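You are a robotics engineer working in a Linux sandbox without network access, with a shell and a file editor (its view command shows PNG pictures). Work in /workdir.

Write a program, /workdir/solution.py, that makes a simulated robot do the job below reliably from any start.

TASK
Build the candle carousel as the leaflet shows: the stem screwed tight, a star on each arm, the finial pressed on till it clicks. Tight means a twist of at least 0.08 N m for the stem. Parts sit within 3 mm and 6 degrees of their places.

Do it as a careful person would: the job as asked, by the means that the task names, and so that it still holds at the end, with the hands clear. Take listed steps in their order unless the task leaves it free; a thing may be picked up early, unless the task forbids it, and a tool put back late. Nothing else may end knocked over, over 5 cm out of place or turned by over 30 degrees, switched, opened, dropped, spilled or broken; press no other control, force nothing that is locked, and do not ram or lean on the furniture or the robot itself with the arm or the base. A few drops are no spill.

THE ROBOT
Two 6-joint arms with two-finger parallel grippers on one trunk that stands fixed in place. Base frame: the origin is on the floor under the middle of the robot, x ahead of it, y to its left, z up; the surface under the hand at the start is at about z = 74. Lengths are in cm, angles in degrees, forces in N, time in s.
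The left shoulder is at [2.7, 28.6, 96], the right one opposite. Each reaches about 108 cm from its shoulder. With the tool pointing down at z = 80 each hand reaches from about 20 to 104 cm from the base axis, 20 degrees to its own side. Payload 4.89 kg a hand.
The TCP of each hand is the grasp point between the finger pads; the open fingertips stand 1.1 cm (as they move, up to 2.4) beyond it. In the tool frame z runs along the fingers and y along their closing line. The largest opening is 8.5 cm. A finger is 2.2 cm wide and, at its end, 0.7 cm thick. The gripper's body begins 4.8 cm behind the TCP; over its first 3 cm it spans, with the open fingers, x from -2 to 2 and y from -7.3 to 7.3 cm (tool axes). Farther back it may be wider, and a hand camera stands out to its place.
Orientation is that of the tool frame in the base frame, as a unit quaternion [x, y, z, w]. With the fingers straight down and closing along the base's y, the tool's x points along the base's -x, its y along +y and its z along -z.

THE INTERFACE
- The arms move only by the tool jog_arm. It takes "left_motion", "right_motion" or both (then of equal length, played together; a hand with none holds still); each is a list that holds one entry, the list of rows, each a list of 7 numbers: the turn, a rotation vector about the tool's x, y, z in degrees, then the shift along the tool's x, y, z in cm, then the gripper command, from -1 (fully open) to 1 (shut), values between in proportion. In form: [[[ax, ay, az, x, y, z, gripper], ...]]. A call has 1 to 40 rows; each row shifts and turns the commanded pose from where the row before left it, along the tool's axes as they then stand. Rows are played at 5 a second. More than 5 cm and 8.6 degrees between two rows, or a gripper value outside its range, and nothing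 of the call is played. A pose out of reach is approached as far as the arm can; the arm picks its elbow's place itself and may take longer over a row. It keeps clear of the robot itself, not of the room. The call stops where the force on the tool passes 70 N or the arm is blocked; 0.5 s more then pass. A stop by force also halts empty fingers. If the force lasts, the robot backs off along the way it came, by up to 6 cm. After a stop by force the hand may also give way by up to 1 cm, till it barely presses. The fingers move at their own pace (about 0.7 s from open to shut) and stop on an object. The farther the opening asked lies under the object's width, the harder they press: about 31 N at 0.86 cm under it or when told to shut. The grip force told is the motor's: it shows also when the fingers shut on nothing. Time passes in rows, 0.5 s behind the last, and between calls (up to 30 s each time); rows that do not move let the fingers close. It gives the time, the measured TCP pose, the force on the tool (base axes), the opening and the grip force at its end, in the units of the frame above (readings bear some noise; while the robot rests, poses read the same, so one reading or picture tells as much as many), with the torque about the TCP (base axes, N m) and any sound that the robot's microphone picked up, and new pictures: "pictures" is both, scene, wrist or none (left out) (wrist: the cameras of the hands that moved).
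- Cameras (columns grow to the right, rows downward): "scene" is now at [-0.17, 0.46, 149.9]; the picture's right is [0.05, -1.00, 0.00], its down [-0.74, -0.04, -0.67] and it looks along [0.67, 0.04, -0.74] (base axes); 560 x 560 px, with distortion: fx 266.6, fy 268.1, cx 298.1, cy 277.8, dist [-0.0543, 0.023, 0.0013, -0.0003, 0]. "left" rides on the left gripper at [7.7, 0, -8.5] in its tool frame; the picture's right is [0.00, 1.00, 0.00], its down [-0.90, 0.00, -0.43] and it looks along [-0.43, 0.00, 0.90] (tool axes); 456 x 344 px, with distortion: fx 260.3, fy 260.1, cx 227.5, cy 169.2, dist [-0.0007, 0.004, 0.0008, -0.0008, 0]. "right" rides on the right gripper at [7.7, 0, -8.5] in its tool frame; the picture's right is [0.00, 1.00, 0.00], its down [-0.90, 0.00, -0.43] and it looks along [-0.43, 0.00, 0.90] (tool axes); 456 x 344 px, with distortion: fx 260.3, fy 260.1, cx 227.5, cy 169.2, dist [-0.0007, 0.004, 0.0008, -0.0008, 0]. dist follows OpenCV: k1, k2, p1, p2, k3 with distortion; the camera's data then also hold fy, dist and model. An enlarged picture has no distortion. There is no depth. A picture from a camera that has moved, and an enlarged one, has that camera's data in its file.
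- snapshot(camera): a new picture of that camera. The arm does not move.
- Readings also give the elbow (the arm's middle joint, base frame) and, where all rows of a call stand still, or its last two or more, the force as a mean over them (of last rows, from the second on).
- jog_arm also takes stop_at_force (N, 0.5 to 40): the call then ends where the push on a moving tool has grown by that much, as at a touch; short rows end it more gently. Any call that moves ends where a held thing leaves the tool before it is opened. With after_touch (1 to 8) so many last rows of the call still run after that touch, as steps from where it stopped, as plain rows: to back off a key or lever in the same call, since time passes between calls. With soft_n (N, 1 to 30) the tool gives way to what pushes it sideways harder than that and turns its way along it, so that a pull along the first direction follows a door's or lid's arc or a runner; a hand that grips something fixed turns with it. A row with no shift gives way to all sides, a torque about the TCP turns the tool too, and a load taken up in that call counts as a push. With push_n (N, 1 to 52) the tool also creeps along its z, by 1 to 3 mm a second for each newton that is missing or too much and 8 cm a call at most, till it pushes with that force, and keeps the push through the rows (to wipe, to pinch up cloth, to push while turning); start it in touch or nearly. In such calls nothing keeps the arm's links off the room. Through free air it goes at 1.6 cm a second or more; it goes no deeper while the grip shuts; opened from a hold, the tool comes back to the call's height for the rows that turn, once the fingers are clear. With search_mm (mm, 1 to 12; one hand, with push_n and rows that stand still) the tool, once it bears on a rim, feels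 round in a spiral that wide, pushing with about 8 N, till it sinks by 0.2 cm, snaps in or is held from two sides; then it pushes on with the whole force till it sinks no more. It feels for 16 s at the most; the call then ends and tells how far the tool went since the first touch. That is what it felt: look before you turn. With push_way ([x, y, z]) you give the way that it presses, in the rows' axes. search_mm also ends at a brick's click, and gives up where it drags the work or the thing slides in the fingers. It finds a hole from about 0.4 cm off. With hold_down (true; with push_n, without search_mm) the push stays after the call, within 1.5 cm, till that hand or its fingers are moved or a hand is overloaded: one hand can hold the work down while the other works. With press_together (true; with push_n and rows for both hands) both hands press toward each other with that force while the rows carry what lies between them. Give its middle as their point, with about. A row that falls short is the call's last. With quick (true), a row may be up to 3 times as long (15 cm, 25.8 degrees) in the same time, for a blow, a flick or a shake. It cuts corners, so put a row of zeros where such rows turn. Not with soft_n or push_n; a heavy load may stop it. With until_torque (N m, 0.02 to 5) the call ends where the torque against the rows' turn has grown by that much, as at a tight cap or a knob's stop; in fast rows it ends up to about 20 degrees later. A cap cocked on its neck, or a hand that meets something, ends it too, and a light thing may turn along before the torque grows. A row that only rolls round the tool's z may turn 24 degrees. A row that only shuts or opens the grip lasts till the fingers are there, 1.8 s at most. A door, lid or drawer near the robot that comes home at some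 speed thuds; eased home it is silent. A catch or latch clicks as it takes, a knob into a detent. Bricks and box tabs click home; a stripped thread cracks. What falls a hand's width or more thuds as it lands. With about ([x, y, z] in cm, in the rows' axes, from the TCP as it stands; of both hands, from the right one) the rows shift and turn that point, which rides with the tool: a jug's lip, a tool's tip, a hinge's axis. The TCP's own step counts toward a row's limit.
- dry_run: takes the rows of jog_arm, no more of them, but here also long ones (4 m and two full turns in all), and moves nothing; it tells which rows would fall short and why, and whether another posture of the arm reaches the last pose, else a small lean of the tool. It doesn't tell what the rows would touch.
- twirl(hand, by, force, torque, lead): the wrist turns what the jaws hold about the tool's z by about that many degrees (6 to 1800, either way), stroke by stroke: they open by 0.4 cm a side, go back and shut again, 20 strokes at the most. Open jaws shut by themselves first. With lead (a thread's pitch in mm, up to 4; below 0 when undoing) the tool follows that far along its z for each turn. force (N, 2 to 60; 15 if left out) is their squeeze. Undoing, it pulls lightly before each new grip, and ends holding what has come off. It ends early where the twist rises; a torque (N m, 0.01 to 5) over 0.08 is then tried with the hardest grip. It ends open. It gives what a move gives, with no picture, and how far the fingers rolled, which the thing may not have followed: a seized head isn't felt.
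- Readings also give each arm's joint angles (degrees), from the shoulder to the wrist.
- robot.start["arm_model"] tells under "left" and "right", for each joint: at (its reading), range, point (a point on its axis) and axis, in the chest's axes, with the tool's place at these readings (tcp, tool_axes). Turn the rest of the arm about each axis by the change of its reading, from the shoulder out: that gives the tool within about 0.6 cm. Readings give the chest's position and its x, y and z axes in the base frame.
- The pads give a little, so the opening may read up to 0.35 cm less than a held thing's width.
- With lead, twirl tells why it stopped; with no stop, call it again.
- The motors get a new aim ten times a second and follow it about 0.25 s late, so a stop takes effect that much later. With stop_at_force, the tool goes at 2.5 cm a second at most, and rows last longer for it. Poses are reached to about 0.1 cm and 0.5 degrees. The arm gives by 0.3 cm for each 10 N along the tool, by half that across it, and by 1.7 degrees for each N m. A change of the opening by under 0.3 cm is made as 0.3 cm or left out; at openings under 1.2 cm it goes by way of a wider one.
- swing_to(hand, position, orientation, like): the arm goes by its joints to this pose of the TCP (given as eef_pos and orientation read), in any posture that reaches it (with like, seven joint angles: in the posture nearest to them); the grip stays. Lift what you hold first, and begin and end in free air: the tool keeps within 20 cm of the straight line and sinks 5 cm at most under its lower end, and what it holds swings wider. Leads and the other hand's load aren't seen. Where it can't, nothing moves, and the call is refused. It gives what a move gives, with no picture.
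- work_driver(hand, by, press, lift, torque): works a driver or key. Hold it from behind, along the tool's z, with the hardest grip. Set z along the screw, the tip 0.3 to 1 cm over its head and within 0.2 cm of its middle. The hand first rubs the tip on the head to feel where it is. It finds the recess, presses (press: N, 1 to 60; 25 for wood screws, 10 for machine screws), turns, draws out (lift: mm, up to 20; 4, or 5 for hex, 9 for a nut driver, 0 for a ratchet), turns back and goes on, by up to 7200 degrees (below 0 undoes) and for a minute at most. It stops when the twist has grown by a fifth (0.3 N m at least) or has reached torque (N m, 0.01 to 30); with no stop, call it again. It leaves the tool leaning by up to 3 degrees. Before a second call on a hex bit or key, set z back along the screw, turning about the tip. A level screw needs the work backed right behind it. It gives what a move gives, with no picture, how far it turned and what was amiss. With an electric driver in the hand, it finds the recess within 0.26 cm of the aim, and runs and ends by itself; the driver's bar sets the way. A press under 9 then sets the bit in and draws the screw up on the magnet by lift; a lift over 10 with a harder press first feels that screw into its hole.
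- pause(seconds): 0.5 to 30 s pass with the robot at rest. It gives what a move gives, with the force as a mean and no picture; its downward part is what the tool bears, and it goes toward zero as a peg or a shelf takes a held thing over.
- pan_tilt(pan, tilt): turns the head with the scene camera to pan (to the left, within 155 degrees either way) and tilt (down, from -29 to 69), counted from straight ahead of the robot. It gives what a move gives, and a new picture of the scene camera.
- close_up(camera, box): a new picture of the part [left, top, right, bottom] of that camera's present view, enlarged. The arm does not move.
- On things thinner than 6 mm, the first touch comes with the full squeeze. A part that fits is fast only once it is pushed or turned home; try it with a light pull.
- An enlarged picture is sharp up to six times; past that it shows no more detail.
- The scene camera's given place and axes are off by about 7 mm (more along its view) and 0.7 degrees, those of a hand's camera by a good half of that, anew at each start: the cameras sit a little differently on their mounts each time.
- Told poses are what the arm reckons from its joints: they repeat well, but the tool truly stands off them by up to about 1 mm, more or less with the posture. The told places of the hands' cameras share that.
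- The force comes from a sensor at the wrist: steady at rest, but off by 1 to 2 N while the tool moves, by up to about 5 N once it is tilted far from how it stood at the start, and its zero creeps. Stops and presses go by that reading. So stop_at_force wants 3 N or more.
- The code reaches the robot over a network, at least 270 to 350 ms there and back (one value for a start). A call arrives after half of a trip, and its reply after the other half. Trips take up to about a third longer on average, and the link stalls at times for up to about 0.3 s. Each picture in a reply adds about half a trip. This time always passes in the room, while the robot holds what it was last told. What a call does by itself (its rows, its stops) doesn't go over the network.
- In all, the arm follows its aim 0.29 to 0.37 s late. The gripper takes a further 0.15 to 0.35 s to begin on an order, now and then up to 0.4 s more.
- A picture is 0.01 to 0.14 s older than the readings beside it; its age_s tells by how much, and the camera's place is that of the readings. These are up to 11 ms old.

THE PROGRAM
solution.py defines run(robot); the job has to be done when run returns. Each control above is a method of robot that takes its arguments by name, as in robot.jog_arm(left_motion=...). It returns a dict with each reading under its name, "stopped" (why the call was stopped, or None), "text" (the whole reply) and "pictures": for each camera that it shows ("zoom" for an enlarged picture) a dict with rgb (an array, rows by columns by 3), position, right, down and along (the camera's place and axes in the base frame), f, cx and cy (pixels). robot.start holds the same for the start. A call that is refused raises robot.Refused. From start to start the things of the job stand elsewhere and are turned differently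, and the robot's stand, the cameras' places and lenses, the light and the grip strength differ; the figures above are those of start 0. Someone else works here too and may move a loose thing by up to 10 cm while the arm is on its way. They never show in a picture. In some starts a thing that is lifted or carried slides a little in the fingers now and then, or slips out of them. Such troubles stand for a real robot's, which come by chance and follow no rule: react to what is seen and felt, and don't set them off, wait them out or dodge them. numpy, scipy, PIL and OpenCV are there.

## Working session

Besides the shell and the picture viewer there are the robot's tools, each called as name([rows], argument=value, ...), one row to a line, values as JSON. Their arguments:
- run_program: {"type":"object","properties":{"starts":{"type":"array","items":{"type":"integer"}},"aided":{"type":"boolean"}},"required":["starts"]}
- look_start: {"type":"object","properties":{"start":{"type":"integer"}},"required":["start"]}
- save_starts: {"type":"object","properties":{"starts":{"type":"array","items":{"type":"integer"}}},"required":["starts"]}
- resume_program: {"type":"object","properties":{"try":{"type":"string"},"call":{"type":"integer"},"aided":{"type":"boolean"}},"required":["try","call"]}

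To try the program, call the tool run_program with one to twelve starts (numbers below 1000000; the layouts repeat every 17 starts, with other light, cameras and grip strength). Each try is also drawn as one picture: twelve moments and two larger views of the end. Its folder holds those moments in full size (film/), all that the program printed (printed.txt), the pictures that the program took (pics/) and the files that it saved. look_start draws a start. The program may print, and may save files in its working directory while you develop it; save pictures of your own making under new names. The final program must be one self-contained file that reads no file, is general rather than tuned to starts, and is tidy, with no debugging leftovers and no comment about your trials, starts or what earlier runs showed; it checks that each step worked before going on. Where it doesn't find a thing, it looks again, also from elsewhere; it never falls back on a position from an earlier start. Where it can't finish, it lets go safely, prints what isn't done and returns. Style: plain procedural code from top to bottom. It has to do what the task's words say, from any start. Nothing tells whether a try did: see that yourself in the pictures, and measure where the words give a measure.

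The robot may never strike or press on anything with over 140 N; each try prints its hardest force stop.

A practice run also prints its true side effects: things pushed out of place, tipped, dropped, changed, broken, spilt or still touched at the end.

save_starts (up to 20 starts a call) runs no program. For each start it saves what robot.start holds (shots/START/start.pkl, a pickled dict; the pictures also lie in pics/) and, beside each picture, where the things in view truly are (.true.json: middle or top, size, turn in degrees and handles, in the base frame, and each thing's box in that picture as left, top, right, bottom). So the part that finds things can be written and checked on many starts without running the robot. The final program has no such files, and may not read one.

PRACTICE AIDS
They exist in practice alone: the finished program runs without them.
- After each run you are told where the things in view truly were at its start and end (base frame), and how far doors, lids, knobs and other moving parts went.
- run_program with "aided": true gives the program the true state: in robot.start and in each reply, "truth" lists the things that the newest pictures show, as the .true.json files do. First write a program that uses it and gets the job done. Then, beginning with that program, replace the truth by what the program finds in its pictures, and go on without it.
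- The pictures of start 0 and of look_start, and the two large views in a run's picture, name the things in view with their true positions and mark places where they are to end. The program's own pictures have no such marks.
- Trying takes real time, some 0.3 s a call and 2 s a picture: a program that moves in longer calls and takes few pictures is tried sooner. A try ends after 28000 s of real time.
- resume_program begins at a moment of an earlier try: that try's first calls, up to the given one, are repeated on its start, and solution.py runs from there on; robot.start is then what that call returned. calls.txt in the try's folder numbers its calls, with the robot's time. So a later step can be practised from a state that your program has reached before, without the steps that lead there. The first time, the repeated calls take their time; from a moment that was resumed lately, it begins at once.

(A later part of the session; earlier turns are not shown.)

```bash
cd /workdir && cat src/30_edges.py src/40_colour.py
```

```text
# ---------------------------------------------------------------- matching shapes to pictures


def make_view(picture, camera):
    """A picture with its camera's pose, its colour gradients and what blocks its sight."""
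    rgb = picture["rgb"].astype(np.float32)
    grey = rgb.mean(axis=2)
    planes = np.dstack([grey, 0.7 * (rgb[..., 0] - rgb[..., 2]), 0.7 * (rgb[..., 0] - rgb[..., 1])])
    planes = cv2.GaussianBlur(planes, (0, 0), 1.0)
    scale = 8 * (cv2.GaussianBlur(grey, (0, 0), 8) + 25)[..., None]
    return {"rgb": rgb, "camera": camera, "f": picture["f"], "middle": np.array([picture["cx"], picture["cy"]]),
            "gx": cv2.Sobel(planes, cv2.CV_32F, 1, 0) / scale, "gy": cv2.Sobel(planes, cv2.CV_32F, 0, 1) / scale,
            "boxes": [], "screens": []}


def project(view, points):
    local = (np.asarray(points, float) - view["camera"][:3, 3]) @ view["camera"][:3, :3]
    return view["middle"] + view["f"] * local[..., :2] / np.maximum(local[..., 2:], 0.5)


def sample(image, pixels):
    pixels = pixels.astype(np.float32)
    return cv2.remap(image, pixels[..., 0], pixels[..., 1], cv2.INTER_LINEAR)


def behind_solids(points, eye, pose, solids):
    """Which points the solids of a shape at this pose hide from the eye."""
    x, y, inner, outer, low, high = np.array(solids, float).reshape(-1, 6).T[:, :, None]
    points, eye = carry(inv(pose), points), carry(inv(pose), eye)
    px, py, (dx, dy, dz) = points[:, 0] - x, points[:, 1] - y, (eye - points + 1e-9).T

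    def stretch_within(radius):
        a, b = dx ** 2 + dy ** 2, px * dx + py * dy
        root = np.sqrt(np.maximum(b ** 2 - a * (px ** 2 + py ** 2 - radius ** 2), 0))
        return (-b - root) / a, (-b + root) / a

    faces = (low + 0.012 - points[:, 2]) / dz, (high - 0.012 - points[:, 2]) / dz
    wall, hole = stretch_within(outer - 0.012), stretch_within(inner)
    enter = np.maximum(np.maximum(np.minimum(*faces), wall[0]), 0.003)
    leave = np.minimum(np.minimum(np.maximum(*faces), wall[1]), 1.0)
    return ((enter < leave) & ((enter < hole[0]) | (leave > hole[1]))).any(axis=0)


def behind_boxes(points, eye, pose, boxes):
    """Which points these boxes, each two opposite corners in the frame pose, hide from the eye."""
    points, eye = carry(inv(pose), points), carry(inv(pose), eye)
    faces = (np.array(boxes)[:, :, None] - points) / (eye - points + 1e-9)
    enter, leave = faces.min(axis=1).max(axis=-1), faces.max(axis=1).min(axis=-1)
    return (np.maximum(enter, 0.003) < np.minimum(leave, 1.0)).any(axis=0)


def outline(shape, pose, view, spacing=5.0):
    """The visible edges of a shape: points in its own frame, their pixels and their normals."""
    eye = carry(inv(pose), view["camera"][:3, 3])
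    step = spacing * norm(eye - shape["middle"]) / view["f"]
    points, ways, lines = [], [], list(shape["lines"])
    for x, y, z, radius in shape["rings"]:
        count = max(6, int(2 * np.pi * radius / step))
        angles = np.arange(count) * 2 * np.pi / count
        cos, sin = np.cos(angles), np.sin(angles)
        points.append(np.column_stack([x + radius * cos, y + radius * sin, z + 0 * cos]))
        ways.append(np.column_stack([-sin, cos, 0 * cos]))
    for x, y, z0, r0, z1, r1 in shape["walls"]:
        cosine = (r0 + (r1 - r0) * (eye[2] - z0) / (z1 - z0)) / max(flat_distance(eye, (x, y)), 1e-6)
        for side in (-1, 1) if abs(cosine) < 1 else ():
            out = heading(azimuth(eye - [x, y, 0]) + side * np.degrees(np.arccos(cosine)))
            lines.append((r0 * out + [x, y, z0], r1 * out + [x, y, z1]))
    for start, end in lines:
        along = np.subtract(end, start)
        count = max(1, int(norm(along) / step))
        points.append(start + np.outer((np.arange(count) + 0.5) / count, along))
        ways.append(np.tile(along / norm(along), (count, 1)))
    points, ways = np.vstack(points), np.vstack(ways)
    placed, eye = carry(pose, points), view["camera"][:3, 3]
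    pixels = project(view, placed)
    tangents = project(view, carry(pose, points + 0.01 * ways)) - pixels
    normals = tangents[:, ::-1] * [-1, 1] / (norm(tangents, axis=1, keepdims=True) + 1e-9)
    keep = ((pixels > 4) & (pixels < np.array(view["rgb"].shape[1::-1]) - 5)).all(axis=1)
    for where, solids in [(pose, shape["solids"])] + view["screens"]:
        keep[keep] = ~behind_solids(placed[keep], eye, where, solids)
    for where, boxes in view["boxes"]:
        keep[keep] = ~behind_boxes(placed[keep], eye, where, boxes)
    return points[keep], pixels[keep], normals[keep]


def edge_strength(gx, gy, nx, ny):
    """How fast the colour changes along a normal, and how much faster than across it."""
    along, across = norm(gx * nx + gy * ny, axis=-1), norm(gy * nx - gx * ny, axis=-1)
    return along, np.maximum(along - across - 0.004, 0)


def nearest_edges(view, pixels, normals, reach):
    """For each outline point the offset along its normal to the likeliest edge, and its weight."""
    offsets = np.arange(-2.5 * reach - 1, 2.5 * reach + 1.01, 0.5 if reach < 3 else 1.0)
    spots = pixels[:, None] + normals[:, None] * offsets[:, None]
    tangents = (normals[:, ::-1] * [1, -1])[:, None]
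    gx, gy = (sum(sample(view[key], spots + k * tangents) for k in (-1.5, 0, 1.5)) / 3 for key in ("gx", "gy"))
    along, clear = edge_strength(gx, gy, normals[:, :1, None], normals[:, 1:, None])
    before, here, after = along[:, :-2], along[:, 1:-1], along[:, 2:]
    weights = ((here >= before) & (here > after)) * (clear / (clear + 0.02))[:, 1:-1]
    fine = 0.5 * (offsets[1] - offsets[0]) * (after - before) / np.maximum(2 * here - before - after, 1e-9)
    best = np.argmax(weights * np.exp(-0.5 * (offsets[1:-1] / reach) ** 2), axis=1)
    rows = np.arange(len(pixels))
    return offsets[1:-1][best] + np.clip(fine[rows, best], -1, 1), weights[rows, best]


def support(shape, pose, view):
    """The share of a shape's outline that a view bears out, from 0 to 1."""
    _, pixels, normals = outline(shape, pose, view)
    if len(pixels) == 0:
        return 0.0
    offsets, weights = nearest_edges(view, pixels, normals, 1.2)
    return float(np.sum(weights * np.exp(-0.5 * (offsets / 1.2) ** 2)) / (len(pixels) + 10))


def refine(pairs, prior, about, slack, shift=(0, 0, 0), reaches=(5, 3.5, 2.5, 1.7, 1.2, 1.2)):
    """Fit one pose to (shape, view) pairs, beginning at the prior plus a shift.

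    slack tells how far the pose may be off the prior along and about the axes of the frame about."""
    slack = np.maximum(np.array(slack, float), 1e-4)
    change = np.concatenate([about[:3, :3].T @ shift, np.zeros(3)])
    for reach in reaches:
        pose = moved(prior, about, change)
        nudged = [moved(prior, about, change + 0.01 * unit) for unit in np.eye(6)]
        slopes, offsets, weights = [np.zeros((0, 6))], [[]], [[]]
        for shape, view in pairs:
            points, pixels, normals = outline(shape, pose, view, 3.0 + 1.5 * reach)
            if len(points) >= 10:
                offset, weight = nearest_edges(view, pixels, normals, reach)
                slopes.append(np.column_stack([((project(view, carry(other, points)) - pixels) * normals).sum(axis=1)
                                               for other in nudged]) / 0.01)
                offsets.append(offset)
                weights.append(weight * min(1.0, 100 / len(points)))
        slopes, offsets, weights = np.vstack(slopes), np.concatenate(offsets), np.concatenate(weights)
        step = np.zeros(6)
        for _ in range(6):
            trust = weights / (1 + ((offsets - slopes @ step) / (0.7 * reach)) ** 2) ** 2
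            step = np.linalg.solve((slopes.T * trust) @ slopes + np.diag(slack ** -2),
                                   slopes.T @ (trust * offsets) - change / slack ** 2)
        change = change + step
    return moved(prior, about, change)


def coarse_edges(view):
    """For each of twelve directions a half-size, padded map of where such edges are."""
    if "coarse" not in view:
        view["coarse"] = []
        for angle in np.arange(12) * np.pi / 12:
            clear = edge_strength(view["gx"], view["gy"], float(np.cos(angle)), float(np.sin(angle)))[1]
            strong = cv2.dilate(cv2.blur(clear / (clear + 0.03), (2, 2)), np.ones((4, 4), np.uint8))[::2, ::2]
            view["coarse"].append(np.pad(cv2.blur(strong, (2, 2)) - 0.6 * cv2.blur(strong, (13, 13)), 120))
    return view["coarse"]


def best_slide(shape, pose, view, reach):
    """How well a shape fits when slid across the view by up to reach, and that slide."""
    camera, maps = view["camera"], coarse_edges(view)
    pixel = 2 * (carry(pose, shape["middle"]) - camera[:3, 3]) @ camera[:3, 2] / view["f"]
    span = int(np.clip(reach / pixel, 1, 120))
    _, pixels, normals = outline(shape, pose, view, 10.0)
    ways = np.round(np.arctan2(normals[:, 1], normals[:, 0]) * 12 / np.pi).astype(int) % 12
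    total = np.zeros((2 * span + 1, 2 * span + 1), np.float32)
    for (u, v), way in zip(np.round(pixels / 2).astype(int) + 120, ways):
        total += maps[way][v - span:v + span + 1, u - span:u + span + 1]
    _, score, _, spot = cv2.minMaxLoc(total)
    return score / (len(pixels) + 10), camera[:3, :2] @ (np.array(spot) - span) * pixel


def match(shape, view, guesses, reach, about, slack, tries=3):
    """The pose near one of the guesses that a view bears out best, and its support."""
    slides = sorted(((*best_slide(shape, guess, view, reach), guess) for guess in guesses), key=lambda s: -s[0])
    starts = [(guesses[0], np.zeros(3))] + [(guess, shift) for _, shift, guess in slides[:tries]]
    poses = [refine([(shape, view)], guess, guess @ about, slack, shift) for guess, shift in starts]
    return max(((pose, support(shape, pose, view)) for pose in poses), key=lambda fit: fit[1])


# ---------------------------------------------------------------- spotting things by colour
# A chart is the table seen from above, at some height, in cells of CELL cm.

CELL = 0.4
CHART = np.stack(np.meshgrid(np.arange(50, 112, CELL), np.arange(-66, 60, CELL), indexing="ij"), axis=-1)


def colours(view):
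    """How much each pixel looks like each material."""
    red, green, blue = np.moveaxis(np.log(cv2.GaussianBlur(view["rgb"], (0, 0), 0.7) + 4), 2, 0)
    ruddy, yellow = red - green, green - blue

    def rising(value, low, high):
        return np.clip((value - low) / (high - low), 0, 1)

    table = rising(-ruddy - yellow, 0.12, 0.26)
    return {"table": table, "other": 1 - table,
            "wax": rising(ruddy, 0.45, 0.75) * rising(-yellow, -0.4, -0.25),
            "brass": rising(yellow, 0.42, 0.68),
            "warm": rising(yellow, 0.0, 0.35),
            "wood": rising(yellow, 0.1, 0.24) * rising(-yellow, -0.7, -0.55)}


def chart(view, material, height):
    if (material, height) not in view["charts"]:
        places = np.dstack([CHART, np.full(CHART.shape[:2], TABLE + height)])
        view["charts"][material, height] = sample(view["colours"][material], project(view, places))
    return view["charts"][material, height]


def paint_out(views, points):
    """Take a thing that has been found out of the views, so that it is not taken for another."""
    for view in views:
        hull = cv2.convexHull(np.round(np.clip(project(view, points), -2000, 2000)).astype(np.int32))
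        for material in ("wax", "brass", "warm"):
            cv2.fillConvexPoly(view["colours"][material], hull, 0)
            cv2.polylines(view["colours"][material], [hull], True, 0, 5)
        view["charts"] = {}


def circle(radius, height, angles=range(0, 360, 30)):
    return [radius * heading(angle) + height * UP for angle in angles]


def patterns():
    """For each thing groups of (weight, material, points) that add up to about 1 where it stands."""
    plank = [(x, y, 0.7) for x in (-3, 0, 3) for y in np.linspace(-10.4, 10.4, 8)]
    border = [(x, y, 0.7) for x in (-4.6, 4.6) for y in range(-9, 10, 6)] + [(0, y, 0.7) for y in (-12, 12)] * 4
    arms = [point for radius in np.arange(0.5, 6.6, 0.75) for point in circle(radius, 1.5, (0, 120, 240))]
    gaps = [point for radius in (2, 4, 6) for point in circle(radius, 1.5, (25, 95, 145, 215, 265, 335))]
    shaft = [point for height in (1.5, 3, 5, 7, 9, 10.8) for point in circle(0.3, height, (90, 270))]
    beside = [point for height in (3, 5, 7, 9, 10.8) for point in circle(1.8, height, (90, 270))]
    return {
        "base": [(1, "brass", circle(6.8, 0.5) + circle(3, 0.5, range(0, 360, 60))), (-1, "brass", circle(8.0, 0.5))],
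        "tea light": [(1, "wax", circle(1.3, 1.4)), (-1, "wax", circle(2.5, 1.4))],
        "stem": [(0.6, "brass", shaft), (-0.6, "brass", beside),
                 (0.5, "brass", circle(0.8, 1.5)), (-0.5, "brass", circle(1.8, 1.5))],
        "crown": [(1, "brass", arms), (-1, "brass", gaps)],
        "fan": [(1.2, "brass", circle(2, 1.8) + circle(4.2, 1.8, range(0, 360, 20))), (-1.2, "brass", circle(5.6, 1.8))],
        "finial": [(1, "warm", circle(0.3, 0.6, (90, 270)) + circle(0.3, 1.4, (90, 270))),
                   (-1.5, "other", circle(2.2, 1.0) + circle(3.0, 1.0))],
        "stand": [(1, "wood", plank), (-1, "brass", plank), (-1, "warm", border)],
    }


def spot(views, pattern, yaws, allowed):
    """The likeliest pose on the table of a pattern among the allowed cells, or None."""
    best = (0.3, None)
    for view in views:
        for yaw in yaws:
            score = np.zeros(CHART.shape[:2], np.float32)
            for weight, material, points in pattern:
                for x, y, height in np.array(points) @ turn([0, 0, yaw]).T:
                    cells = -round(x / CELL), -round(y / CELL)
                    score += weight / len(points) * np.roll(chart(view, material, round(height, 1)), cells, (0, 1))
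            _, top, _, (column, row) = cv2.minMaxLoc(cv2.GaussianBlur(score, (0, 0), 0.5) * allowed)
            if top > best[0]:
                best = (top, upright([*CHART[row, column], TABLE], yaw))
    return best[1]


def bare_table(views):
    """The cells where some view shows the bare table."""
    return cv2.medianBlur(np.max([chart(view, "table", 0.0) for view in views], axis=0), 3) > 0.5


def table_top(views):
    """The cells well inside the table top, with the gaps closed that things on it leave."""
    disc = cv2.getStructuringElement(cv2.MORPH_ELLIPSE, (61, 61))
    closed = cv2.morphologyEx(np.pad(bare_table(views), 35).astype(np.uint8), cv2.MORPH_CLOSE, disc)
    return cv2.erode(closed, np.ones((5, 5), np.uint8))[35:-35, 35:-35]
```

```bash
cd /workdir && cat src/50_arms.py src/60_look.py
```

```text
# ---------------------------------------------------------------- moving the arms

DOWN = np.diag([-1.0, 1.0, -1.0])
OPEN = 8.5
TOOL_LENGTH = 24.2
SIDE = {"left": 1, "right": -1}


def call(control, **arguments):
    try:
        reply = getattr(STATE["robot"], control)(**arguments)
    except STATE["robot"].Refused as refusal:
        raise Setback(f"{control} was refused: {refusal}") from refusal
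    if "left_eef_pos" in reply:
        STATE["reading"] = reply
    return reply


def tool(hand):
    reading = STATE["reading"]
    return frame(reading[hand + "_eef_pos"], Rotation.from_quat(reading[hand + "_orientation"]).as_matrix())


def opening(hand):
    return STATE["reading"][hand + "_finger_gap"]


def tool_axes(yaw, lean):
    """Fingers down, leaning forward by lean, with the camera behind them; yaw tells where forward is."""
    return turn([0, 0, yaw]) @ turn([0, -lean, 0]) @ DOWN


def arm_plane(hand, pose):
    """The bearing of the arm at a tool pose, and the wrist's distance along it and over the shoulder."""
    wrist = pose[:3, 3] - TOOL_LENGTH * pose[:3, 2] - [6.0, 42.0 * SIDE[hand], 96.0]
    distance = max(norm(wrist[:2]), 14.0)
    bearing = azimuth(wrist) + SIDE[hand] * np.degrees(np.arcsin(13.3 / distance))
    return bearing, np.sqrt(distance ** 2 - 13.3 ** 2), wrist[2]


def attitude(hand, pose):
    """The tool's swing away from straight down (x, y), and its roll from the arm's bearing."""
    axis = np.cross(-UP, pose[:3, 2])
    swing = axis / (norm(axis) + 1e-9) * np.degrees(np.arctan2(norm(axis), -pose[2, 2]))
    yaw = yaw_of(turn(-swing) @ pose[:3, :3] @ DOWN)
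    return np.array([swing[0], swing[1], wrap(yaw - arm_plane(hand, pose)[0])])


def in_reach(hand, pose):
    bearing, distance, height = arm_plane(hand, pose)
    link = np.cross(pose[:3, 2], heading(bearing + 90))
    link = 10 * link / norm(link)
    stretch = np.hypot(distance - link @ heading(bearing), height - link[2])
    return stretch < 80.3 and abs(attitude(hand, pose)[2]) < 166


def way(hand, start, goal, step=4.5):
    """Poses on the straight way to a goal, along which the wrist never rolls through its stop."""
    ends = np.array([attitude(hand, pose) + [0, 0, arm_plane(hand, pose)[0]] for pose in (start, goal)])
    shift = goal[:3, 3] - start[:3, 3]
    count = int(max(1, np.ceil(norm(shift) / step), np.ceil(norm(ends[1] - ends[0]) / 7.8)))
    poses = []
    for share in np.arange(1, count + 1) / count:
        x, y, yaw = ends[0] + share * (ends[1] - ends[0])
        poses.append(frame(start[:3, 3] + share * shift, turn([x, y, 0]) @ tool_axes(yaw, 0)))
    return poses


def follow(hand, poses, **options):
    """Take the tool through these poses; tells whether it got through without being stopped."""
    steps = [inv(before) @ after for before, after in zip([tool(hand)] + poses, poses + poses[-1:])]
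    grip = 1 - 2 * STATE["asked"][hand] / OPEN
    rows = [[*map(float, turn_vector(step[:3, :3])), *map(float, step[:3, 3]), grip] for step in steps]
    for first in range(0, len(rows), 40):
        if call("jog_arm", **{hand + "_motion": [rows[first:first + 40]]}, **options)["stopped"]:
            return False
    return True


def move(hand, goal, step=4.5, **options):
    return follow(hand, way(hand, tool(hand), goal, step), **options)


def lift(hand, height, step=2.0):
    return move(hand, shifted(tool(hand), height * UP), step)


def set_fingers(hand, gap):
    STATE["asked"][hand] = min(gap, OPEN)
    call("jog_arm", **{hand + "_motion": [[[0.0] * 6 + [1 - 2 * STATE["asked"][hand] / OPEN]]]})


def home_in(hand, goal, point, within):
    """Bring a point of the tool exactly over its place at the goal.

    The big joints move in steps of a millimetre, so the last bit is made up by the wrist."""
    for _ in range(4):
        now = tool(hand)
        miss = carry(goal, point) - carry(now, point)
        if norm(miss) > 0.16 or norm(turn_vector(now[:3, :3].T @ goal[:3, :3])) > 0.8:
            move(hand, goal, 1.0)
        elif norm(miss[:2]) > within:
            wrist = now @ frame((0, 0, -TOOL_LENGTH))
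            swing = np.degrees(np.cross(UP, now[:3, :3].T @ (miss * [1, 1, 0]))) / (TOOL_LENGTH + point[2])
            follow(hand, [moved(now, wrist, np.concatenate([np.zeros(3), swing]))])
        else:
            return


def hand_body(gap):
    """Balls (x, y, z, radius) in the tool frame that enclose the hand at an opening."""
    tip, half = fingertip(gap), gap / 2
    finger = [(-0.6, half + 0.35, tip - 0.5, 0.55), (0.6, half + 0.35, tip - 0.5, 0.55),
              (0, half + 0.7, tip - 2.2, 1.2), (0, half + 1.2, tip - 4.6, 1.9), (0, half / 2 + 3.4, -6.5, 2.1)]
    palm = [(0, 0, -10, 4.0), (0, 0, -15, 4.5), (0, 0, -24, 6.5), (4.5, 0, -10.5, 2.5), (8.2, 0, -9.8, 2.8)]
    return np.array(palm + [(x, side * y, z, radius) for x, y, z, radius in finger for side in (-1, 1)])


def obstacles(clear_of=None):
    """The things on the table as drums (x, y, radius, top), save those that stand at clear_of."""
    drums = []
    for kind, pose in STATE["loose"] + carousel():
        points = extent(kind, pose)
        middle = points.mean(axis=0)
        radius = norm(points[:, :2] - middle[:2], axis=1).max()
        if clear_of is None or flat_distance(middle, clear_of) > radius:
            drums.append((middle[0], middle[1], radius, points[:, 2].max()))
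    return np.array(drums + [(0, 0, 1000, TABLE)])


def clearance(pose, balls, drums):
    """The least gap between balls that ride with the tool and the drums."""
    centres, radii = carry(pose, balls[:, :3])[:, None], balls[:, 3:]
    beside = norm(centres[..., :2] - drums[:, :2], axis=2) - drums[:, 2]
    above = centres[..., 2] - drums[:, 3]
    outside = np.hypot(np.maximum(beside, 0), np.maximum(above, 0))
    return float(np.min(outside - radii))


def travel(hand, goal, gap=None):
    """Go to a goal in free air, rising on the way as far as the hand and its load need."""
    start, drums = tool(hand), obstacles()
    if gap is not None:
        STATE["asked"][hand] = min(gap, OPEN)
    balls = hand_body(max(opening(hand), STATE["asked"][hand]))
    if STATE["held"][hand]:
        balls = np.vstack([balls, np.pad(extent(*STATE["held"][hand]), ((0, 0), (0, 1)))])
    for level in np.arange(min(start[2, 3], goal[2, 3]), 116, 1.5):
        first, last = (shifted(pose, max(0.0, level - pose[2, 3]) * UP) for pose in (start, goal))
        if all(clearance(pose, balls, drums) > 1.5 for pose in way(hand, first, last, 1.5)[:-1]):
            break
    poses = []
    for before, after in ((start, first), (first, last), (last, goal)):
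        poses += [] if np.allclose(before, after, atol=1e-3) else way(hand, before, after)
    if poses and not follow(hand, poses) or norm(tool(hand)[:3, 3] - goal[:3, 3]) > 1.0:
        raise Setback(f"the {hand} hand did not get where it was sent")


def lookouts(hand):
    """Poses from which a hand overlooks the table; it waits at the first."""
    places = [(70, 29, 109, -4, 9), (74, 12, 106, 0, 5), (62, 36, 104, -10, 15), (84, 26, 101, 0, 10)]
    return [frame((x, SIDE[hand] * y, z), tool_axes(SIDE[hand] * yaw, lean)) for x, y, z, yaw, lean in places]


def park(hand):
    travel(hand, lookouts(hand)[0], None if STATE["held"][hand] else OPEN)


def carousel():
    """The kinds and poses of the base and of the parts that are on it."""
    if STATE["base"] is None:
        return []
    return [("base", STATE["base"])] + [(kind, STATE["base"] @ seat) for kind, seat in STATE["built"]]


# ---------------------------------------------------------------- looking with the hand cameras

LOOKS_ALONG = np.array([-0.43, 0.0, 0.903])
NOMINAL_MOUNT = frame((7.7, 0, -8.5), np.column_stack([(0, 1, 0), (-0.903, 0, -0.43), LOOKS_ALONG]))
SEEN = 0.3


def finger_boxes(gap):
    """Boxes in the tool frame that enclose the fingers."""
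    tip, half = fingertip(gap), gap / 2
    finger = [((-1.1, half + 0.04, tip - 3.8), (1.12, half + 0.7, tip + 0.02)),
              ((-0.9, half + 0.6, tip - 4.0), (0.9, half + 1.7, tip - 0.8)),
              ((-2.0, half + 0.04, -12.0), (2.0, half + 3.2, tip - 3.8))]
    return [np.multiply(box, [1, side, 1]) for box in finger for side in (-1, 1)]


def close_up(hand, camera, points, margin):
    """An enlarged view of some points, with a margin round them, from a hand's camera at this pose."""
    wide = STATE["robot"].start["pictures"][hand]
    size = np.array(wide["rgb"].shape[1::-1])
    pixels = project({"camera": camera, "f": wide["f"], "middle": np.array([wide["cx"], wide["cy"]])}, points)
    pad = margin * wide["f"] / norm(np.mean(points, axis=0) - camera[:3, 3])
    low, high = np.clip(pixels.min(axis=0) - pad, 0, size), np.clip(pixels.max(axis=0) + pad, 0, size)
    half = size / 2 * max(1 / 6, *((high - low) / size))
    middle = np.clip((low + high) / 2, half, size - half)
    box = [float(edge) for edge in np.round([*(middle - half), *(middle + half)], 1)]
    return make_view(call("close_up", camera=hand, box=box)["pictures"]["zoom"], camera)


def calibrate(hand):
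    """Find how a camera really sits on its hand, from where it sees the open finger pads."""
    pads = [pad_shape(opening(hand), side) for side in (-1, 1)]
    wide = make_view(call("snapshot", camera=hand)["pictures"][hand], NOMINAL_MOUNT)
    slack = [1, 1, 1, 0.5, 0.5, 0.5]
    guesses = [frame(depth * LOOKS_ALONG) for depth in spread(1.5, 0.15)]
    rough, _ = match(join(*pads), wide, guesses, 1.6, np.eye(4), slack, tries=6)
    pairs = [(pad, close_up(hand, NOMINAL_MOUNT, carry(rough, pad["points"]), 0.3)) for pad in pads]
    fits = [refine(pairs, frame(rough[:3, 3] + depth * LOOKS_ALONG), np.eye(4), slack) for depth in spread(0.12, 0.06)]
    scores = [min(support(pad, fit, view) for pad, view in pairs) for fit in fits]
    STATE["mount"][hand] = inv(fits[np.argmax(scores)]) @ NOMINAL_MOUNT
    return max(scores) > 0.45


def look(hand, points, margin):
    """An enlarged view of some points that knows what the fingers hide."""
    view = close_up(hand, tool(hand) @ STATE["mount"][hand], points, margin)
    view["boxes"] = [(tool(hand), finger_boxes(opening(hand)))]
    return view


def overlook(hand):
    view = make_view(call("snapshot", camera=hand)["pictures"][hand], tool(hand) @ STATE["mount"][hand])
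    return {**view, "colours": colours(view), "charts": {}}


def survey():
    """Spot the things on the table from where the hands are."""
    views, built = [overlook(hand) for hand in HANDS], [kind for kind, _ in STATE["built"]]
    STATE["bare"], STATE["loose"], allowed = bare_table(views), [], table_top(views)
    for kind, count, yaws in (("stand", 1, range(90, 270, 4)), ("base", 1, [0]), ("tea light", 3, [0]),
                              ("fan", 1, [0]), ("stem", 1, [0]), ("crown", 1, range(0, 120, 6)), ("finial", 1, [0])):
        for _ in range(count - built.count(kind)):
            pose = spot(views, patterns()[kind], yaws, allowed)
            if pose is None:
                break
            if kind == "stand":
                posts = [pose @ frame((0, y, 0)) for y in (7, 0, -7)]
                found = [("post", post) for post in posts] + [("star", post) for post in posts]
            else:
                found = [(kind, pose)]
            for name, place in found:
                STATE["loose"].append((name, shifted(place, PARTS[name]["rest"] * UP)))
                paint_out(views, extent(*STATE["loose"][-1]))


def screens(hand, kind, pose):
    """The solids that may hide a part: those of the carousel and of the hand's load, but not its own."""
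    things = carousel()
    if STATE["held"][hand]:
        things.append((STATE["held"][hand][0], tool(hand) @ STATE["held"][hand][1]))
    things = [thing for thing in things if thing[0] != kind or norm(thing[1][:3, 3] - pose[:3, 3]) > 1.5]
    return [(place, PARTS[name]["shape"]["solids"] + PARTS[name].get("shade", [])) for name, place in things]


def sight(hand, kind, guess, reach, spin=0.0, tilt=0.3):
    """Measure a part that is within reach of a guess and turned by up to spin; None if it isn't there."""
    part = PARTS[kind]
    points = np.vstack([extent(kind, spun(guess, yaw)) for yaw in (-spin, 0, spin)])
    view = look(hand, points, reach + 0.4)
    view["screens"] = screens(hand, kind, guess)
    away = heading(azimuth(guess[:3, 3] - view["camera"][:3, 3]))
    guesses = [shifted(spun(guess, yaw), step * away)
               for yaw in spread(min(spin, part["period"] / 2), 4) for step in spread(reach, 0.6)]
    slack = [2, 2, 0.15, tilt, tilt, 5 if part["period"] else 0]
    pose, score = match(part["shape"], view, guesses, reach, frame(part["shape"]["middle"]), slack)
    return pose if score > SEEN else None


def check_grip(hand):
    kind = STATE["held"][hand][0]
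    if opening(hand) < 0.5 * PARTS[kind]["width"]:
        STATE["held"][hand] = None
        raise Setback(f"the {kind} slipped out of the fingers")


def measure_load(hand):
    """Measure how the part lies in the fingers now, since it may have slid; returns its pose."""
    check_grip(hand)
    kind, held = STATE["held"][hand]
    part, pose = PARTS[kind], tool(hand) @ held
    view = look(hand, extent(kind, pose), 0.9)
    view["screens"] = screens(hand, kind, pose)
    closing = pose[:3, :3].T @ tool(hand)[:3, 1]
    about = upright((part["low"] + 0.6) * UP, azimuth(closing) - 90)
    guesses = [moved(pose, pose @ about, [0, 0, -drop, 0, tip, yaw])
               for tip in spread(20, 4) for yaw in spread(12 if part["period"] else 0, 4) for drop in (0, 0.4)]
    # One camera tells distance poorly, so a slide is taken to be downward unless another fits clearly better.
    fits = [match(part["shape"], view, guesses, 0.9, about, [sideways, 0.05, 1, 1, 10, 4 if part["period"] else 0])
            for sideways in (0.003, 1)]
    pose, score = fits[1] if fits[1][1] > fits[0][1] + 0.07 else fits[0]
    if score < SEEN:
        raise Setback(f"the {kind} can't be made out in the fingers")
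    STATE["held"][hand] = (kind, inv(tool(hand)) @ pose)
    return pose


def seat_of(kind):
    """Where a part that has been put on sits, in the frame of the base; None before that."""
    return next((seat for name, seat in STATE["built"] if name == kind), None)


def note_seat(kind, seat):
    STATE["built"] = [(name, seat if name == kind else old) for name, old in STATE["built"]]


def measure_base(hand):
    """Measure the base again, together with the stem once that is tight; tells whether it is still there."""
    pose = sight(hand, "base", STATE["base"], 0.6, spin=4, tilt=0.1)
    if pose is None:
        return False
    STATE["base"] = pose
    if STATE["tight"]:
        stem = pose @ seat_of("stem")
        view = look(hand, extent("stem", stem), 0.6)
        view["screens"] = screens(hand, "stem", stem)
        slack = [0.02, 0.02, 0.02, 0.2, 0.2, 0]
        stem = refine([(PARTS["stem"]["shape"], view)], stem, stem, slack, reaches=(3, 2, 1.2, 1.2))
        STATE["base"] = stem @ inv(seat_of("stem"))
    return True


def measure_crown(hand):
    """Measure the crown on the stem, where it spins and rocks freely; tells whether it is still there."""
    pose = sight(hand, "crown", STATE["base"] @ seat_of("crown"), 0.5, spin=60, tilt=3)
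    if pose is not None:
        note_seat("crown", inv(STATE["base"]) @ pose)
    return pose is not None
```

```bash
cd /workdir && cat src/70_handle.py src/80_job.py; cat devlog.py mk.sh ld.py show.py
```

```text
# ---------------------------------------------------------------- taking and placing parts


def grasp_pose(kind, yaw, lean):
    """The tool's pose in the frame of a part that it grips."""
    sine, axes = np.sin(np.radians(lean)), tool_axes(yaw, lean)
    height = PARTS[kind]["low"] + (1.1 - 1.2 * abs(sine)) * abs(sine)
    return frame(height * UP - axes @ (1.2 * sine, 0, fingertip(PARTS[kind]["width"])), axes)


def headroom(kind):
    """How far the hand rises from a grip till its fingertips are clear of the part."""
    return PARTS[kind]["shape"]["points"][:, 2].max() - PARTS[kind]["low"] + 1.0


def strain(hand, kind, pose, grasp, drums):
    """How awkward a grip on a part at this pose is; infinite if the hand has no reach or no room."""
    goal, rise = pose @ grasp, max(headroom(kind), PARTS[kind]["entry"]) + 3.5
    if not (in_reach(hand, goal) and in_reach(hand, shifted(goal, rise * UP))):
        return np.inf
    room = clearance(goal, hand_body(PARTS[kind]["width"] + 1.8), drums[:-1])
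    return abs(attitude(hand, goal)[2]) / 90 + 2 * max(0, 1.5 - room) if room > 0.1 else np.inf


def easiest(hand, kind, places, grasp):
    """The least strain of a grip at any of these places, and the index of that place."""
    drums = {tuple(place[:3, 3]): None for place in places}
    drums = {spot: obstacles(spot) for spot in drums}
    return min((strain(hand, kind, place, grasp, drums[tuple(place[:3, 3])]), k) for k, place in enumerate(places))


def choose_grasp(hand, kind, pose, places=(), leans=(15, 20, 10, 25, 5, 30, 0, 35)):
    """The grip that suits a part both where it is and at one of the places where it is to go."""
    drums, best = obstacles(pose[:3, 3]), (np.inf, None)
    yaws = range(160, 201, 10) if kind == "star" else range(0, 360, 15)
    grasps = [(rank / 4, grasp_pose(kind, yaw, lean)) for rank, lean in enumerate(leans) for yaw in yaws]
    for cost, grasp in sorted(((cost + strain(hand, kind, pose, grasp, drums), grasp) for cost, grasp in grasps),
                              key=lambda option: option[0]):
        if cost < best[0]:
            best = min(best, (cost + (easiest(hand, kind, places, grasp)[0] if places else 0), grasp),
                       key=lambda option: option[0])
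    if best[1] is None:
        raise Setback(f"no grip on the {kind} is in reach")
    return best[1]


def forget(kind, pose):
    STATE["loose"] = [thing for thing in STATE["loose"] if thing[0] != kind or thing[1] is not pose]


def find(hand, kind):
    """Go over a loose part and measure it. If it isn't where it was spotted, look again, also from elsewhere."""
    for lookout in [None] + lookouts(hand):
        if lookout is not None:
            travel(hand, lookout, None if STATE["held"][hand] else OPEN)
            survey()
        for guess in [pose for name, pose in STATE["loose"] if name == kind]:
            try:
                grasp = choose_grasp(hand, kind, guess)
            except Setback:
                continue
            gap = None if STATE["held"][hand] else PARTS[kind]["width"] + 1.8
            travel(hand, shifted(guess @ grasp, (headroom(kind) + 3.5) * UP), gap)
            pose = sight(hand, kind, guess, 1.4, spin=60 if kind in ("base", "fan") else 16)
            forget(kind, guess)
            if pose is not None:
                STATE["loose"].insert(0, (kind, pose))
                return pose
    raise Setback(f"the {kind} was not found")


def take_hold(hand, kind, pose, grasp):
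    """Bring the fingers round a part, see that it is still there, and close them on it."""
    width = PARTS[kind]["width"]
    travel(hand, shifted(pose @ grasp, headroom(kind) * UP), width + 1.8)
    seen = sight(hand, kind, pose, 0.6, spin=4) if move(hand, pose @ grasp, 0.5, stop_at_force=5) else None
    if seen is not None:
        home_in(hand, seen @ grasp, (0, 0, fingertip(width)), 0.08)
        held = inv(tool(hand)) @ seen
        set_fingers(hand, 0)
        if abs(opening(hand) - width) < 0.3:
            STATE["held"][hand], STATE["taken at"][hand] = (kind, held), seen
            return
        set_fingers(hand, width + 1.8)
    lift(hand, headroom(kind) + 2)
    raise Setback(f"the {kind} was not where the fingers came down")


def let_go(hand):
    kind = STATE["held"][hand][0]
    STATE["held"][hand] = None
    set_fingers(hand, opening(hand) + 1.0)
    lift(hand, headroom(kind) + 3.0)


def lower(hand, stages, force=4):
    """Go straight down in stages of (depth, step); tells whether the way ended at a touch."""
    poses = [tool(hand)]
    for depth, step in stages:
        poses += way(hand, poses[-1], shifted(poses[-1], -depth * UP), step) if depth > 0 else []
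    return not follow(hand, poses[1:], stop_at_force=force)


def is_seated(kind, pose, goal):
    """Whether a part is at its goal, leaving its turn about the upright aside."""
    rocking = 0.3 if kind == "star" else 0.0
    return (flat_distance(pose[:3, 3], goal[:3, 3]) < 0.25 and tilt_of(pose) < 5.5
            and -0.3 - rocking < pose[2, 3] - goal[2, 3] < 0.25 + rocking / 2)


def turn_off(kind, pose, goal):
    """By how much a part is turned away from how it should face."""
    period = PARTS[kind]["period"]
    return wrap(yaw_of(pose) - yaw_of(goal), period) if period else 0.0


def leave_facing(hand, goal):
    """Turn the held part on its pin till it faces as its goal does, and let go."""
    kind, held = STATE["held"][hand]
    pose = tool(hand) @ held
    if abs(turn_off(kind, pose, goal)) > 1.5:
        about = frame(pose[:3, 3])
        follow(hand, [moved(tool(hand), about, [0, 0, 0, 0, 0, -share * turn_off(kind, pose, goal)])
                      for share in np.linspace(0, 1, 3 + int(abs(turn_off(kind, pose, goal)) / 3))[1:]])
    let_go(hand)


def measure_seat(hand, over):
    """From over a seat, measure what the held part is to go onto; tells whether that is still there."""
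    if STATE["held"][hand][0] != "star":
        travel(hand, over)
        return measure_base(hand)
    beside = [shifted(over @ frame((0, side, 0)), 1.5 * UP) for side in (-4.5, 4.5)]
    travel(hand, min(beside, key=lambda pose: norm(pose[:3, 3] - tool(hand)[:3, 3])))
    return measure_crown(hand)


def put_on(hand, seats):
    """Put the held part on one of its seats and let go; returns the index of the seat."""
    kind = STATE["held"][hand][0]
    entry = PARTS[kind]["entry"]
    for nudge in (0, 0, 0.15, -0.15):
        grasp = inv(STATE["held"][hand][1])
        cost, index = easiest(hand, kind, [STATE["base"] @ seat for seat in seats()], grasp)
        if cost == np.inf:
            break
        there = measure_seat(hand, shifted(STATE["base"] @ seats()[index], (entry + 3.5) * UP) @ grasp)
        check_grip(hand)
        if not there:
            find_base(hand)
            continue
        measure_load(hand)
        goal = shifted(STATE["base"] @ seats()[index], nudge * heading(azimuth(tool(hand)[:3, 0])))
        held = STATE["held"][hand][1]
        start = shifted(goal, (entry + 0.4) * UP) @ inv(held)
        if (move(hand, shifted(start, 2 * UP)) if kind == "star" else True) and move(hand, start, 0.5, stop_at_force=5):
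            home_in(hand, start, held[:3, 3], 0.03)
            beyond = 0.7 if kind == "star" else 0.4
            touched = lower(hand, [(0.8, 0.13), (entry - 0.7, 0.35), (min(entry - 0.4, 0.3) + beyond, 0.1)])
            if is_seated(kind, measure_load(hand), goal) and touched:
                leave_facing(hand, goal)
                return index
        lift(hand, entry + 2, 1.0)
    raise Setback(f"the {kind} would not go on")


def true_up(hand, kind, goal):
    """See that a part sits at its goal and turn it there if it faces wrong; returns its pose."""
    for attempt in range(4):
        pose = sight(hand, kind, goal, 0.6, spin=60, tilt=4)
        if pose is None or not is_seated(kind, pose, goal):
            raise Setback(f"the {kind} does not sit in its place")
        if abs(turn_off(kind, pose, goal)) < 3 or attempt == 3:
            return pose
        take_hold(hand, kind, pose, choose_grasp(hand, kind, pose, [spun(pose, -turn_off(kind, pose, goal))]))
        measure_load(hand)
        leave_facing(hand, goal)


def find_base(hand):
    """Find the base anew, wherever it has been moved to."""
    old = STATE["base"]
    for lookout in [None] * (old is None) + lookouts(hand):
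        if lookout is not None:
            travel(hand, lookout)
            survey()
        for guess in [pose for name, pose in STATE["loose"] if name == "base"]:
            forget("base", guess)
            STATE["base"] = upright(guess[:3, 3], 0 if old is None else yaw_of(old))
            bearing = arm_plane(hand, frame(guess[:3, 3], DOWN))[0]
            height = 21 if STATE["built"] else 13
            travel(hand, frame(guess[:3, 3] - 4 * heading(bearing) + height * UP, tool_axes(bearing, 15)))
            pose = sight(hand, "base", STATE["base"], 1.8, spin=60, tilt=0.1)
            if pose is not None:
                STATE["base"] = pose
                return
    raise Setback("the base was not found")


# ---------------------------------------------------------------- the steps of the leaflet

WORK_SPOT = np.array([71.0, -2.0])


def with_retries(hand, step, *arguments):
    """Do a step; after a setback get an overview and do it again."""
    for attempt in range(5):
        try:
            if attempt and not STATE["held"][hand]:
                park(hand)
                survey()
            return step(*arguments)
        except Setback as trouble:
            print(f"Setback: {trouble}.")
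            if attempt == 4:
                raise


def free_spot():
    """The place nearest to the work spot to which the base can be slid in a straight line."""
    start = STATE["base"][:2, 3]
    free = STATE["bare"] | (norm(CHART - start, axis=2) < 9.0)
    room = CELL * cv2.distanceTransform(free.astype(np.uint8), cv2.DIST_L2, 5)
    places = CHART[room > 8.3]
    for place in places[np.argsort(norm(places - WORK_SPOT, axis=1))]:
        cells = np.round((np.linspace(start, place, 30) - CHART[0, 0]) / CELL).astype(int)
        if room[cells[:, 0], cells[:, 1]].min() > 8.0:
            return place
    return start


def bring_base():
    """Slide the base, by its stud, to where both hands can work on it from above."""
    hand = "right"
    find_base(hand)
    start = STATE["base"]
    goal = upright([*free_spot(), start[2, 3]], yaw_of(start))
    if flat_distance(start[:3, 3], goal[:3, 3]) < 3:
        return
    take_hold(hand, "base", start, choose_grasp(hand, "base", start, [goal], leans=(20, 15, 25, 30, 35)))
    raised = shifted(tool(hand), 0.55 * UP)
    over = shifted(raised, goal[:3, 3] - start[:3, 3])
    follow(hand, way(hand, tool(hand), raised, 0.2) + way(hand, raised, over, 1.2)
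           + way(hand, over, shifted(over, -0.55 * UP), 0.2))
    STATE["base"] = upright([*(tool(hand) @ STATE["held"][hand][1])[:2, 3], start[2, 3]], yaw_of(start))
    let_go(hand)
    pose = sight(hand, "base", STATE["base"], 1.0, spin=60, tilt=0.1)
    if pose is None or flat_distance(pose[:3, 3], goal[:3, 3]) > 3:
        raise Setback("the base did not come along")
    STATE["base"] = pose


def install(kind, seats):
    """Fetch a part, put it on one of its seats (in the frame of the base) and see that it sits there."""
    hand = PARTS[kind]["hand"]
    if not STATE["held"][hand]:
        pose = find(hand, kind)
        take_hold(hand, kind, pose, choose_grasp(hand, kind, pose, [STATE["base"] @ seat for seat in seats()]))
        forget(kind, pose)
        lift(hand, 2.2, 0.6)
    index = put_on(hand, seats)
    if kind == "star":
        measure_crown(hand)
    pose = true_up(hand, kind, STATE["base"] @ seats()[index])
    STATE["built"].append((kind, inv(STATE["base"]) @ pose if PARTS[kind]["period"] else seats()[index]))


def any_turn(seat, step=15):
    return [spun(seat, yaw) for yaw in range(0, 360, step)]


def pin_seat(number):
    """The seat of a star, under the tip of a pin of the crown as that stands now."""
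    pin = seat_of("crown") @ PINS[number]
    return upright([*carry(pin, 1.2 * UP)[:2], 11.92], yaw_of(pin))


def screw_stem():
    hand = "left"
    if not measure_base(hand):
        find_base(hand)
    stem = STATE["base"] @ seat_of("stem")
    take_hold(hand, "stem", stem, choose_grasp(hand, "stem", stem, leans=[0]))
    for _ in range(4):
        reason = call("twirl", hand=hand, by=1440, force=15, torque=0.15, lead=1.0)["stopped"]
        if reason:
            break
    let_go(hand)
    if not reason or "torque asked for" not in reason:
        raise Setback("the stem did not tighten")
    note_seat("stem", frame(1.6 * UP))
    measure_base(hand)
    true_up(hand, "stem", STATE["base"] @ seat_of("stem"))
    STATE["tight"] = True


def press_finial():
    """Press the finial home with the shut fingertips."""
    hand = "right"
    for force in (22, 28, 34):
        if not measure_base(hand):
            find_base(hand)
        tip = carry(STATE["base"] @ seat_of("finial"), 2.6 * UP)
        axes = tool_axes(arm_plane(hand, frame(tip, DOWN))[0], 0)
        over = frame(tip + axes @ (0, 0.35, -fingertip(0) - 0.6), axes)
        travel(hand, shifted(over, 2 * UP), 0)
        home_in(hand, over, (0, 0, fingertip(0)), 0.08)
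        lower(hand, [(0.5, 0.15), (0.5 + 0.04 * force, 0.08)], force)
        clicked = "snap" in STATE["reading"]["text"]
        lift(hand, 4)
        if clicked:
            return
    raise Setback("the finial did not click")


def get_ready():
    for hand in HANDS:
        park(hand)
        for lookout in lookouts(hand):
            travel(hand, lookout)
            if calibrate(hand):
                break
        park(hand)
    survey()


def place_base():
    with_retries("right", bring_base)


def place_tea_lights():
    for cup in CUPS:
        with_retries("right", install, "tea light", lambda: any_turn(cup))
    if flat_distance(STATE["base"][:3, 3], WORK_SPOT) > 4:
        park("right")
        survey()
        place_base()
    park("right")


def place_stem():
    with_retries("left", install, "stem", lambda: any_turn(frame(1.9 * UP)))
    with_retries("left", screw_stem)


def place_crown():
    with_retries("left", install, "crown", lambda: any_turn(upright(11.6 * UP, 60), 120))
    park("left")


def hang_stars():
    for number in range(3):
        with_retries("right", install, "star", lambda: [pin_seat(number)])
    park("right")


def place_fan():
    with_retries("left", install, "fan", lambda: any_turn(upright(13.4 * UP, yaw_of(seat_of("crown")))))
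    park("left")


def place_finial():
    with_retries("right", install, "finial", lambda: any_turn(frame(16.0 * UP)))
    with_retries("right", press_finial)
    park("right")


def give_up():
    """Put back what the hands hold and take them out of the way."""
    for hand in HANDS:
        try:
            if STATE["held"][hand]:
                kind, held = STATE["held"][hand]
                travel(hand, shifted(STATE["taken at"][hand], 3 * UP) @ inv(held))
                lower(hand, [(3.3, 0.2)])
                let_go(hand)
            park(hand)
        except Setback as trouble:
            print(f"The {hand} hand stays where it is: {trouble}.")


def run(robot):
    STATE.clear()
    STATE.update({"robot": robot, "reading": robot.start, "asked": dict.fromkeys(HANDS, OPEN), "mount": {},
                  "held": dict.fromkeys(HANDS), "taken at": {}, "loose": [], "base": None, "built": [], "tight": False})
    steps = [("finding the parts", get_ready), ("the base", place_base), ("the tea lights", place_tea_lights),
             ("the stem", place_stem), ("the crown", place_crown), ("the stars", hang_stars),
             ("the fan", place_fan), ("the finial", place_finial)]
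    for number, (_, step) in enumerate(steps):
        try:
            step()
        except Setback:
            give_up()
            print("Not done:", ", ".join(name for name, _ in steps[number:]))
            return
    print("The carousel is built.")




# ======== development wrapper
import pickle as _pk, time as _tm, traceback as _tb, sys as _sys
_REC=dict(calls=[],fits=[]); _LOG=[]
def _say(*a):
    _LOG.append(f"[{len(_REC['calls'])}|{STATE['reading'].get('time')}] "+' '.join(str(x) for x in a))
def _f(v,n=2): return '('+' '.join(f'{x:.{n}f}' for x in np.ravel(v))+')'
def _p(T): return 'None' if T is None else f"{_f(T[:3,3])} yaw {yaw_of(T):.1f} tilt {tilt_of(T):.1f}"
_call=call
def call(control,**a):
    r=_call(control,**a)
    _REC['calls'].append((control,a,r))
    ex=[l[:200] for l in r['text'].split('\n') if not l.startswith(('left_','right_','chest','head','time','left joints','right joints','taken','stopped in row'))]
    if control in('twirl','pause') or (control=='jog_arm' and (r['stopped'] or ex)):
        h=a.get('hand') or ('left' if 'left_motion' in a else 'right')
        _say('   ',control,h[0],_f(r[h+'_eef_pos']),'F',_f(r[h+'_wrist_force'],1),'gap',r[h+'_finger_gap'],(r['stopped'] or '')[:90],ex or '')
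    return r
_match=match
def match(shape,view,guesses,reach,about,slack,tries=3):
    t=_tm.time(); pose,score=_match(shape,view,guesses,reach,about,slack,tries)
    kind=next((k for k,p in PARTS.items() if p['shape'] is shape),'pads')
    _REC['fits'].append(dict(call=len(_REC['calls']),kind=kind,camera=view['camera'],boxes=view['boxes'],screens=view['screens'],guess=guesses[0],pose=pose,score=score,by=_sys._getframe(1).f_code.co_name))
    d=inv(guesses[0])@pose
    _say('  ',_sys._getframe(1).f_code.co_name,kind,f'{score:.2f}',_p(pose),'d',_f(pose[:3,3]-guesses[0][:3,3]),_f(turn_vector(d[:3,:3]),1),f'{_tm.time()-t:.1f}s')
    return pose,score
def _wrap(name,show):
    f0=globals()[name]
    def f(*a,**k):
        r=f0(*a,**k); _say(name,show(r,*a,**k)); return r
    globals()[name]=f
_wrap('survey',lambda r:' '.join(f"{k[:3]}{_f(p[:2,3],1)}" for k,p in STATE['loose'] if k!='post'))
_wrap('calibrate',lambda r,h:f"{h} {r} {_f((inv(NOMINAL_MOUNT)@STATE['mount'][h])[:3,3])}")
_wrap('choose_grasp',lambda r,h,k,p,*a,**kw:f"{k} att {_f(attitude(h,p@r),0)}")
_wrap('home_in',lambda r,h,g,pt,w:f"miss {_f(carry(g,pt)-carry(tool(h),pt),3)}")
_wrap('is_seated',lambda r,k,p,g:f"{k} {r} d {_f(p[:3,3]-g[:3,3])} tilt {tilt_of(p):.1f} dyaw {wrap(yaw_of(p)-yaw_of(g)):.1f}")
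_wrap('set_fingers',lambda r,h,g:f"{g:.1f} -> {opening(h)} F{_f(STATE['reading'][h+'_wrist_force'],1)}")
_print=print
def print(*a): _say('PRINT',*a); _print(f"t={STATE['reading'].get('time')}",*a)
_run=run
def run(robot):
    t=_tm.time(); _REC['start']=robot.start
    try: _run(robot)
    except Exception: _say(_tb.format_exc()); _print(_tb.format_exc()[-500:])
    _print(f'real {_tm.time()-t:.0f}s')
    if not hasattr(type(robot),'offline'):
        open('log.txt','w').write('\n'.join(_LOG)+'\n'); _pk.dump(_REC,open('rec.pkl','wb'))
#!/bin/sh
# dev build: sources + logging wrapper;  "./mk.sh final" leaves the wrapper out
cd /workdir; if [ "$1" = final ]; then cat src/*.py > solution.py; else cat src/*.py devlog.py > solution.py; fi; python3 -c "import solution"
"""dev: load the sources into this namespace"""
import glob,pickle,sys,time
from mont import montage
exec(''.join(open(f).read() for f in sorted(glob.glob('/workdir/src/*.py'))))
np.set_printoptions(precision=2,suppress=True,linewidth=170)
class Fake:
    class Refused(Exception): pass
    def __init__(s,rec,k=0): s.start=rec['start']; s.calls=rec['calls']; s.k=k
    def __getattr__(s,name):
        def f(**a):
            c=s.calls[s.k]; s.k+=1
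            assert c[0]==name,(s.k,c[0],name)
            return c[2]
        return f
def draw(view,items,scale=1,gain=1.3,flip=True,spacing=4):
    im=cv2.convertScaleAbs(view['rgb'][:,:,::-1],alpha=gain)
    im=cv2.resize(im,None,fx=scale,fy=scale,interpolation=cv2.INTER_CUBIC)
    for k,(m,T) in enumerate(items):
        _,px,n=outline(m,T,view,spacing)
        for p in px:
            q=((p+0.5)*scale-0.5).round().astype(int)
            im[q[1]:q[1]+(2 if scale>1 else 1),q[0]:q[0]+(2 if scale>1 else 1)]=[(0,255,0),(255,0,255),(255,255,0)][k%3]
    return im[::-1,::-1].copy() if flip else im
NAMES={'carousel base':'base','red tea light':'tea light','three-armed crown':'crown','star charm':'star','fan wheel':'fan','stem':'stem','finial':'finial'}
def true_pose(t):
    k=NAMES.get(t['name']); c=np.array(t['centre'],float); y=t['yaw']; z=t['foot_top_z'][0]
    if k=='crown': return k,upright([*(c+1.6*heading(y+90))[:2],z],y+270)
    if k=='star': return k,upright([*(c-0.2*heading(y))[:2],t['foot_top_z'][1]-1.4],y)
    return k,upright([c[0],c[1],z],y+90)
"""dev: python3 show.py RUN call call ... -> v/show.png : the pictures of these fits with the fitted outline"""
from ld import *
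def views(run):
    rec=pickle.load(open(f'/workdir/runs/{run}/rec.pkl','rb')); out={}
    for f in rec['fits']:
        c=rec['calls'][f['call']-1]; pics=c[2]['pictures']; p=pics.get('zoom') or list(pics.values())[0]
        out[f['call']]=(p,f)
    return rec,out
def getview(p,f):
    v=make_view(p,f['camera']); v['boxes']=f['boxes']; v['screens']=f['screens']; return v
if __name__=='__main__':
    rec,V=views(sys.argv[1]); ims=[]
    for a in sys.argv[2:]:
        raw=a.endswith('r'); k=int(a.rstrip('r'))
        if k in V:
            p,f=V[k]; v=getview(p,f)
            im=draw(v,[] if raw else [(PARTS[f['kind']]['shape'],f['pose'])],spacing=5)
            cv2.putText(im,f"{k} {f['kind']} {f['score']:.2f}",(4,16),0,0.55,(0,255,255),1)
        else:
            pics=rec['calls'][k-1][2]['pictures']; p=pics.get('zoom') or list(pics.values())[0]
            im=cv2.convertScaleAbs(p['rgb'][::-1,::-1,::-1],alpha=1.3); cv2.putText(im,f"{k}",(4,16),0,0.55,(0,255,255),1)
        ims.append(im)
    montage(ims,min(3,len(ims)),'/workdir/v/show.png',344)
```

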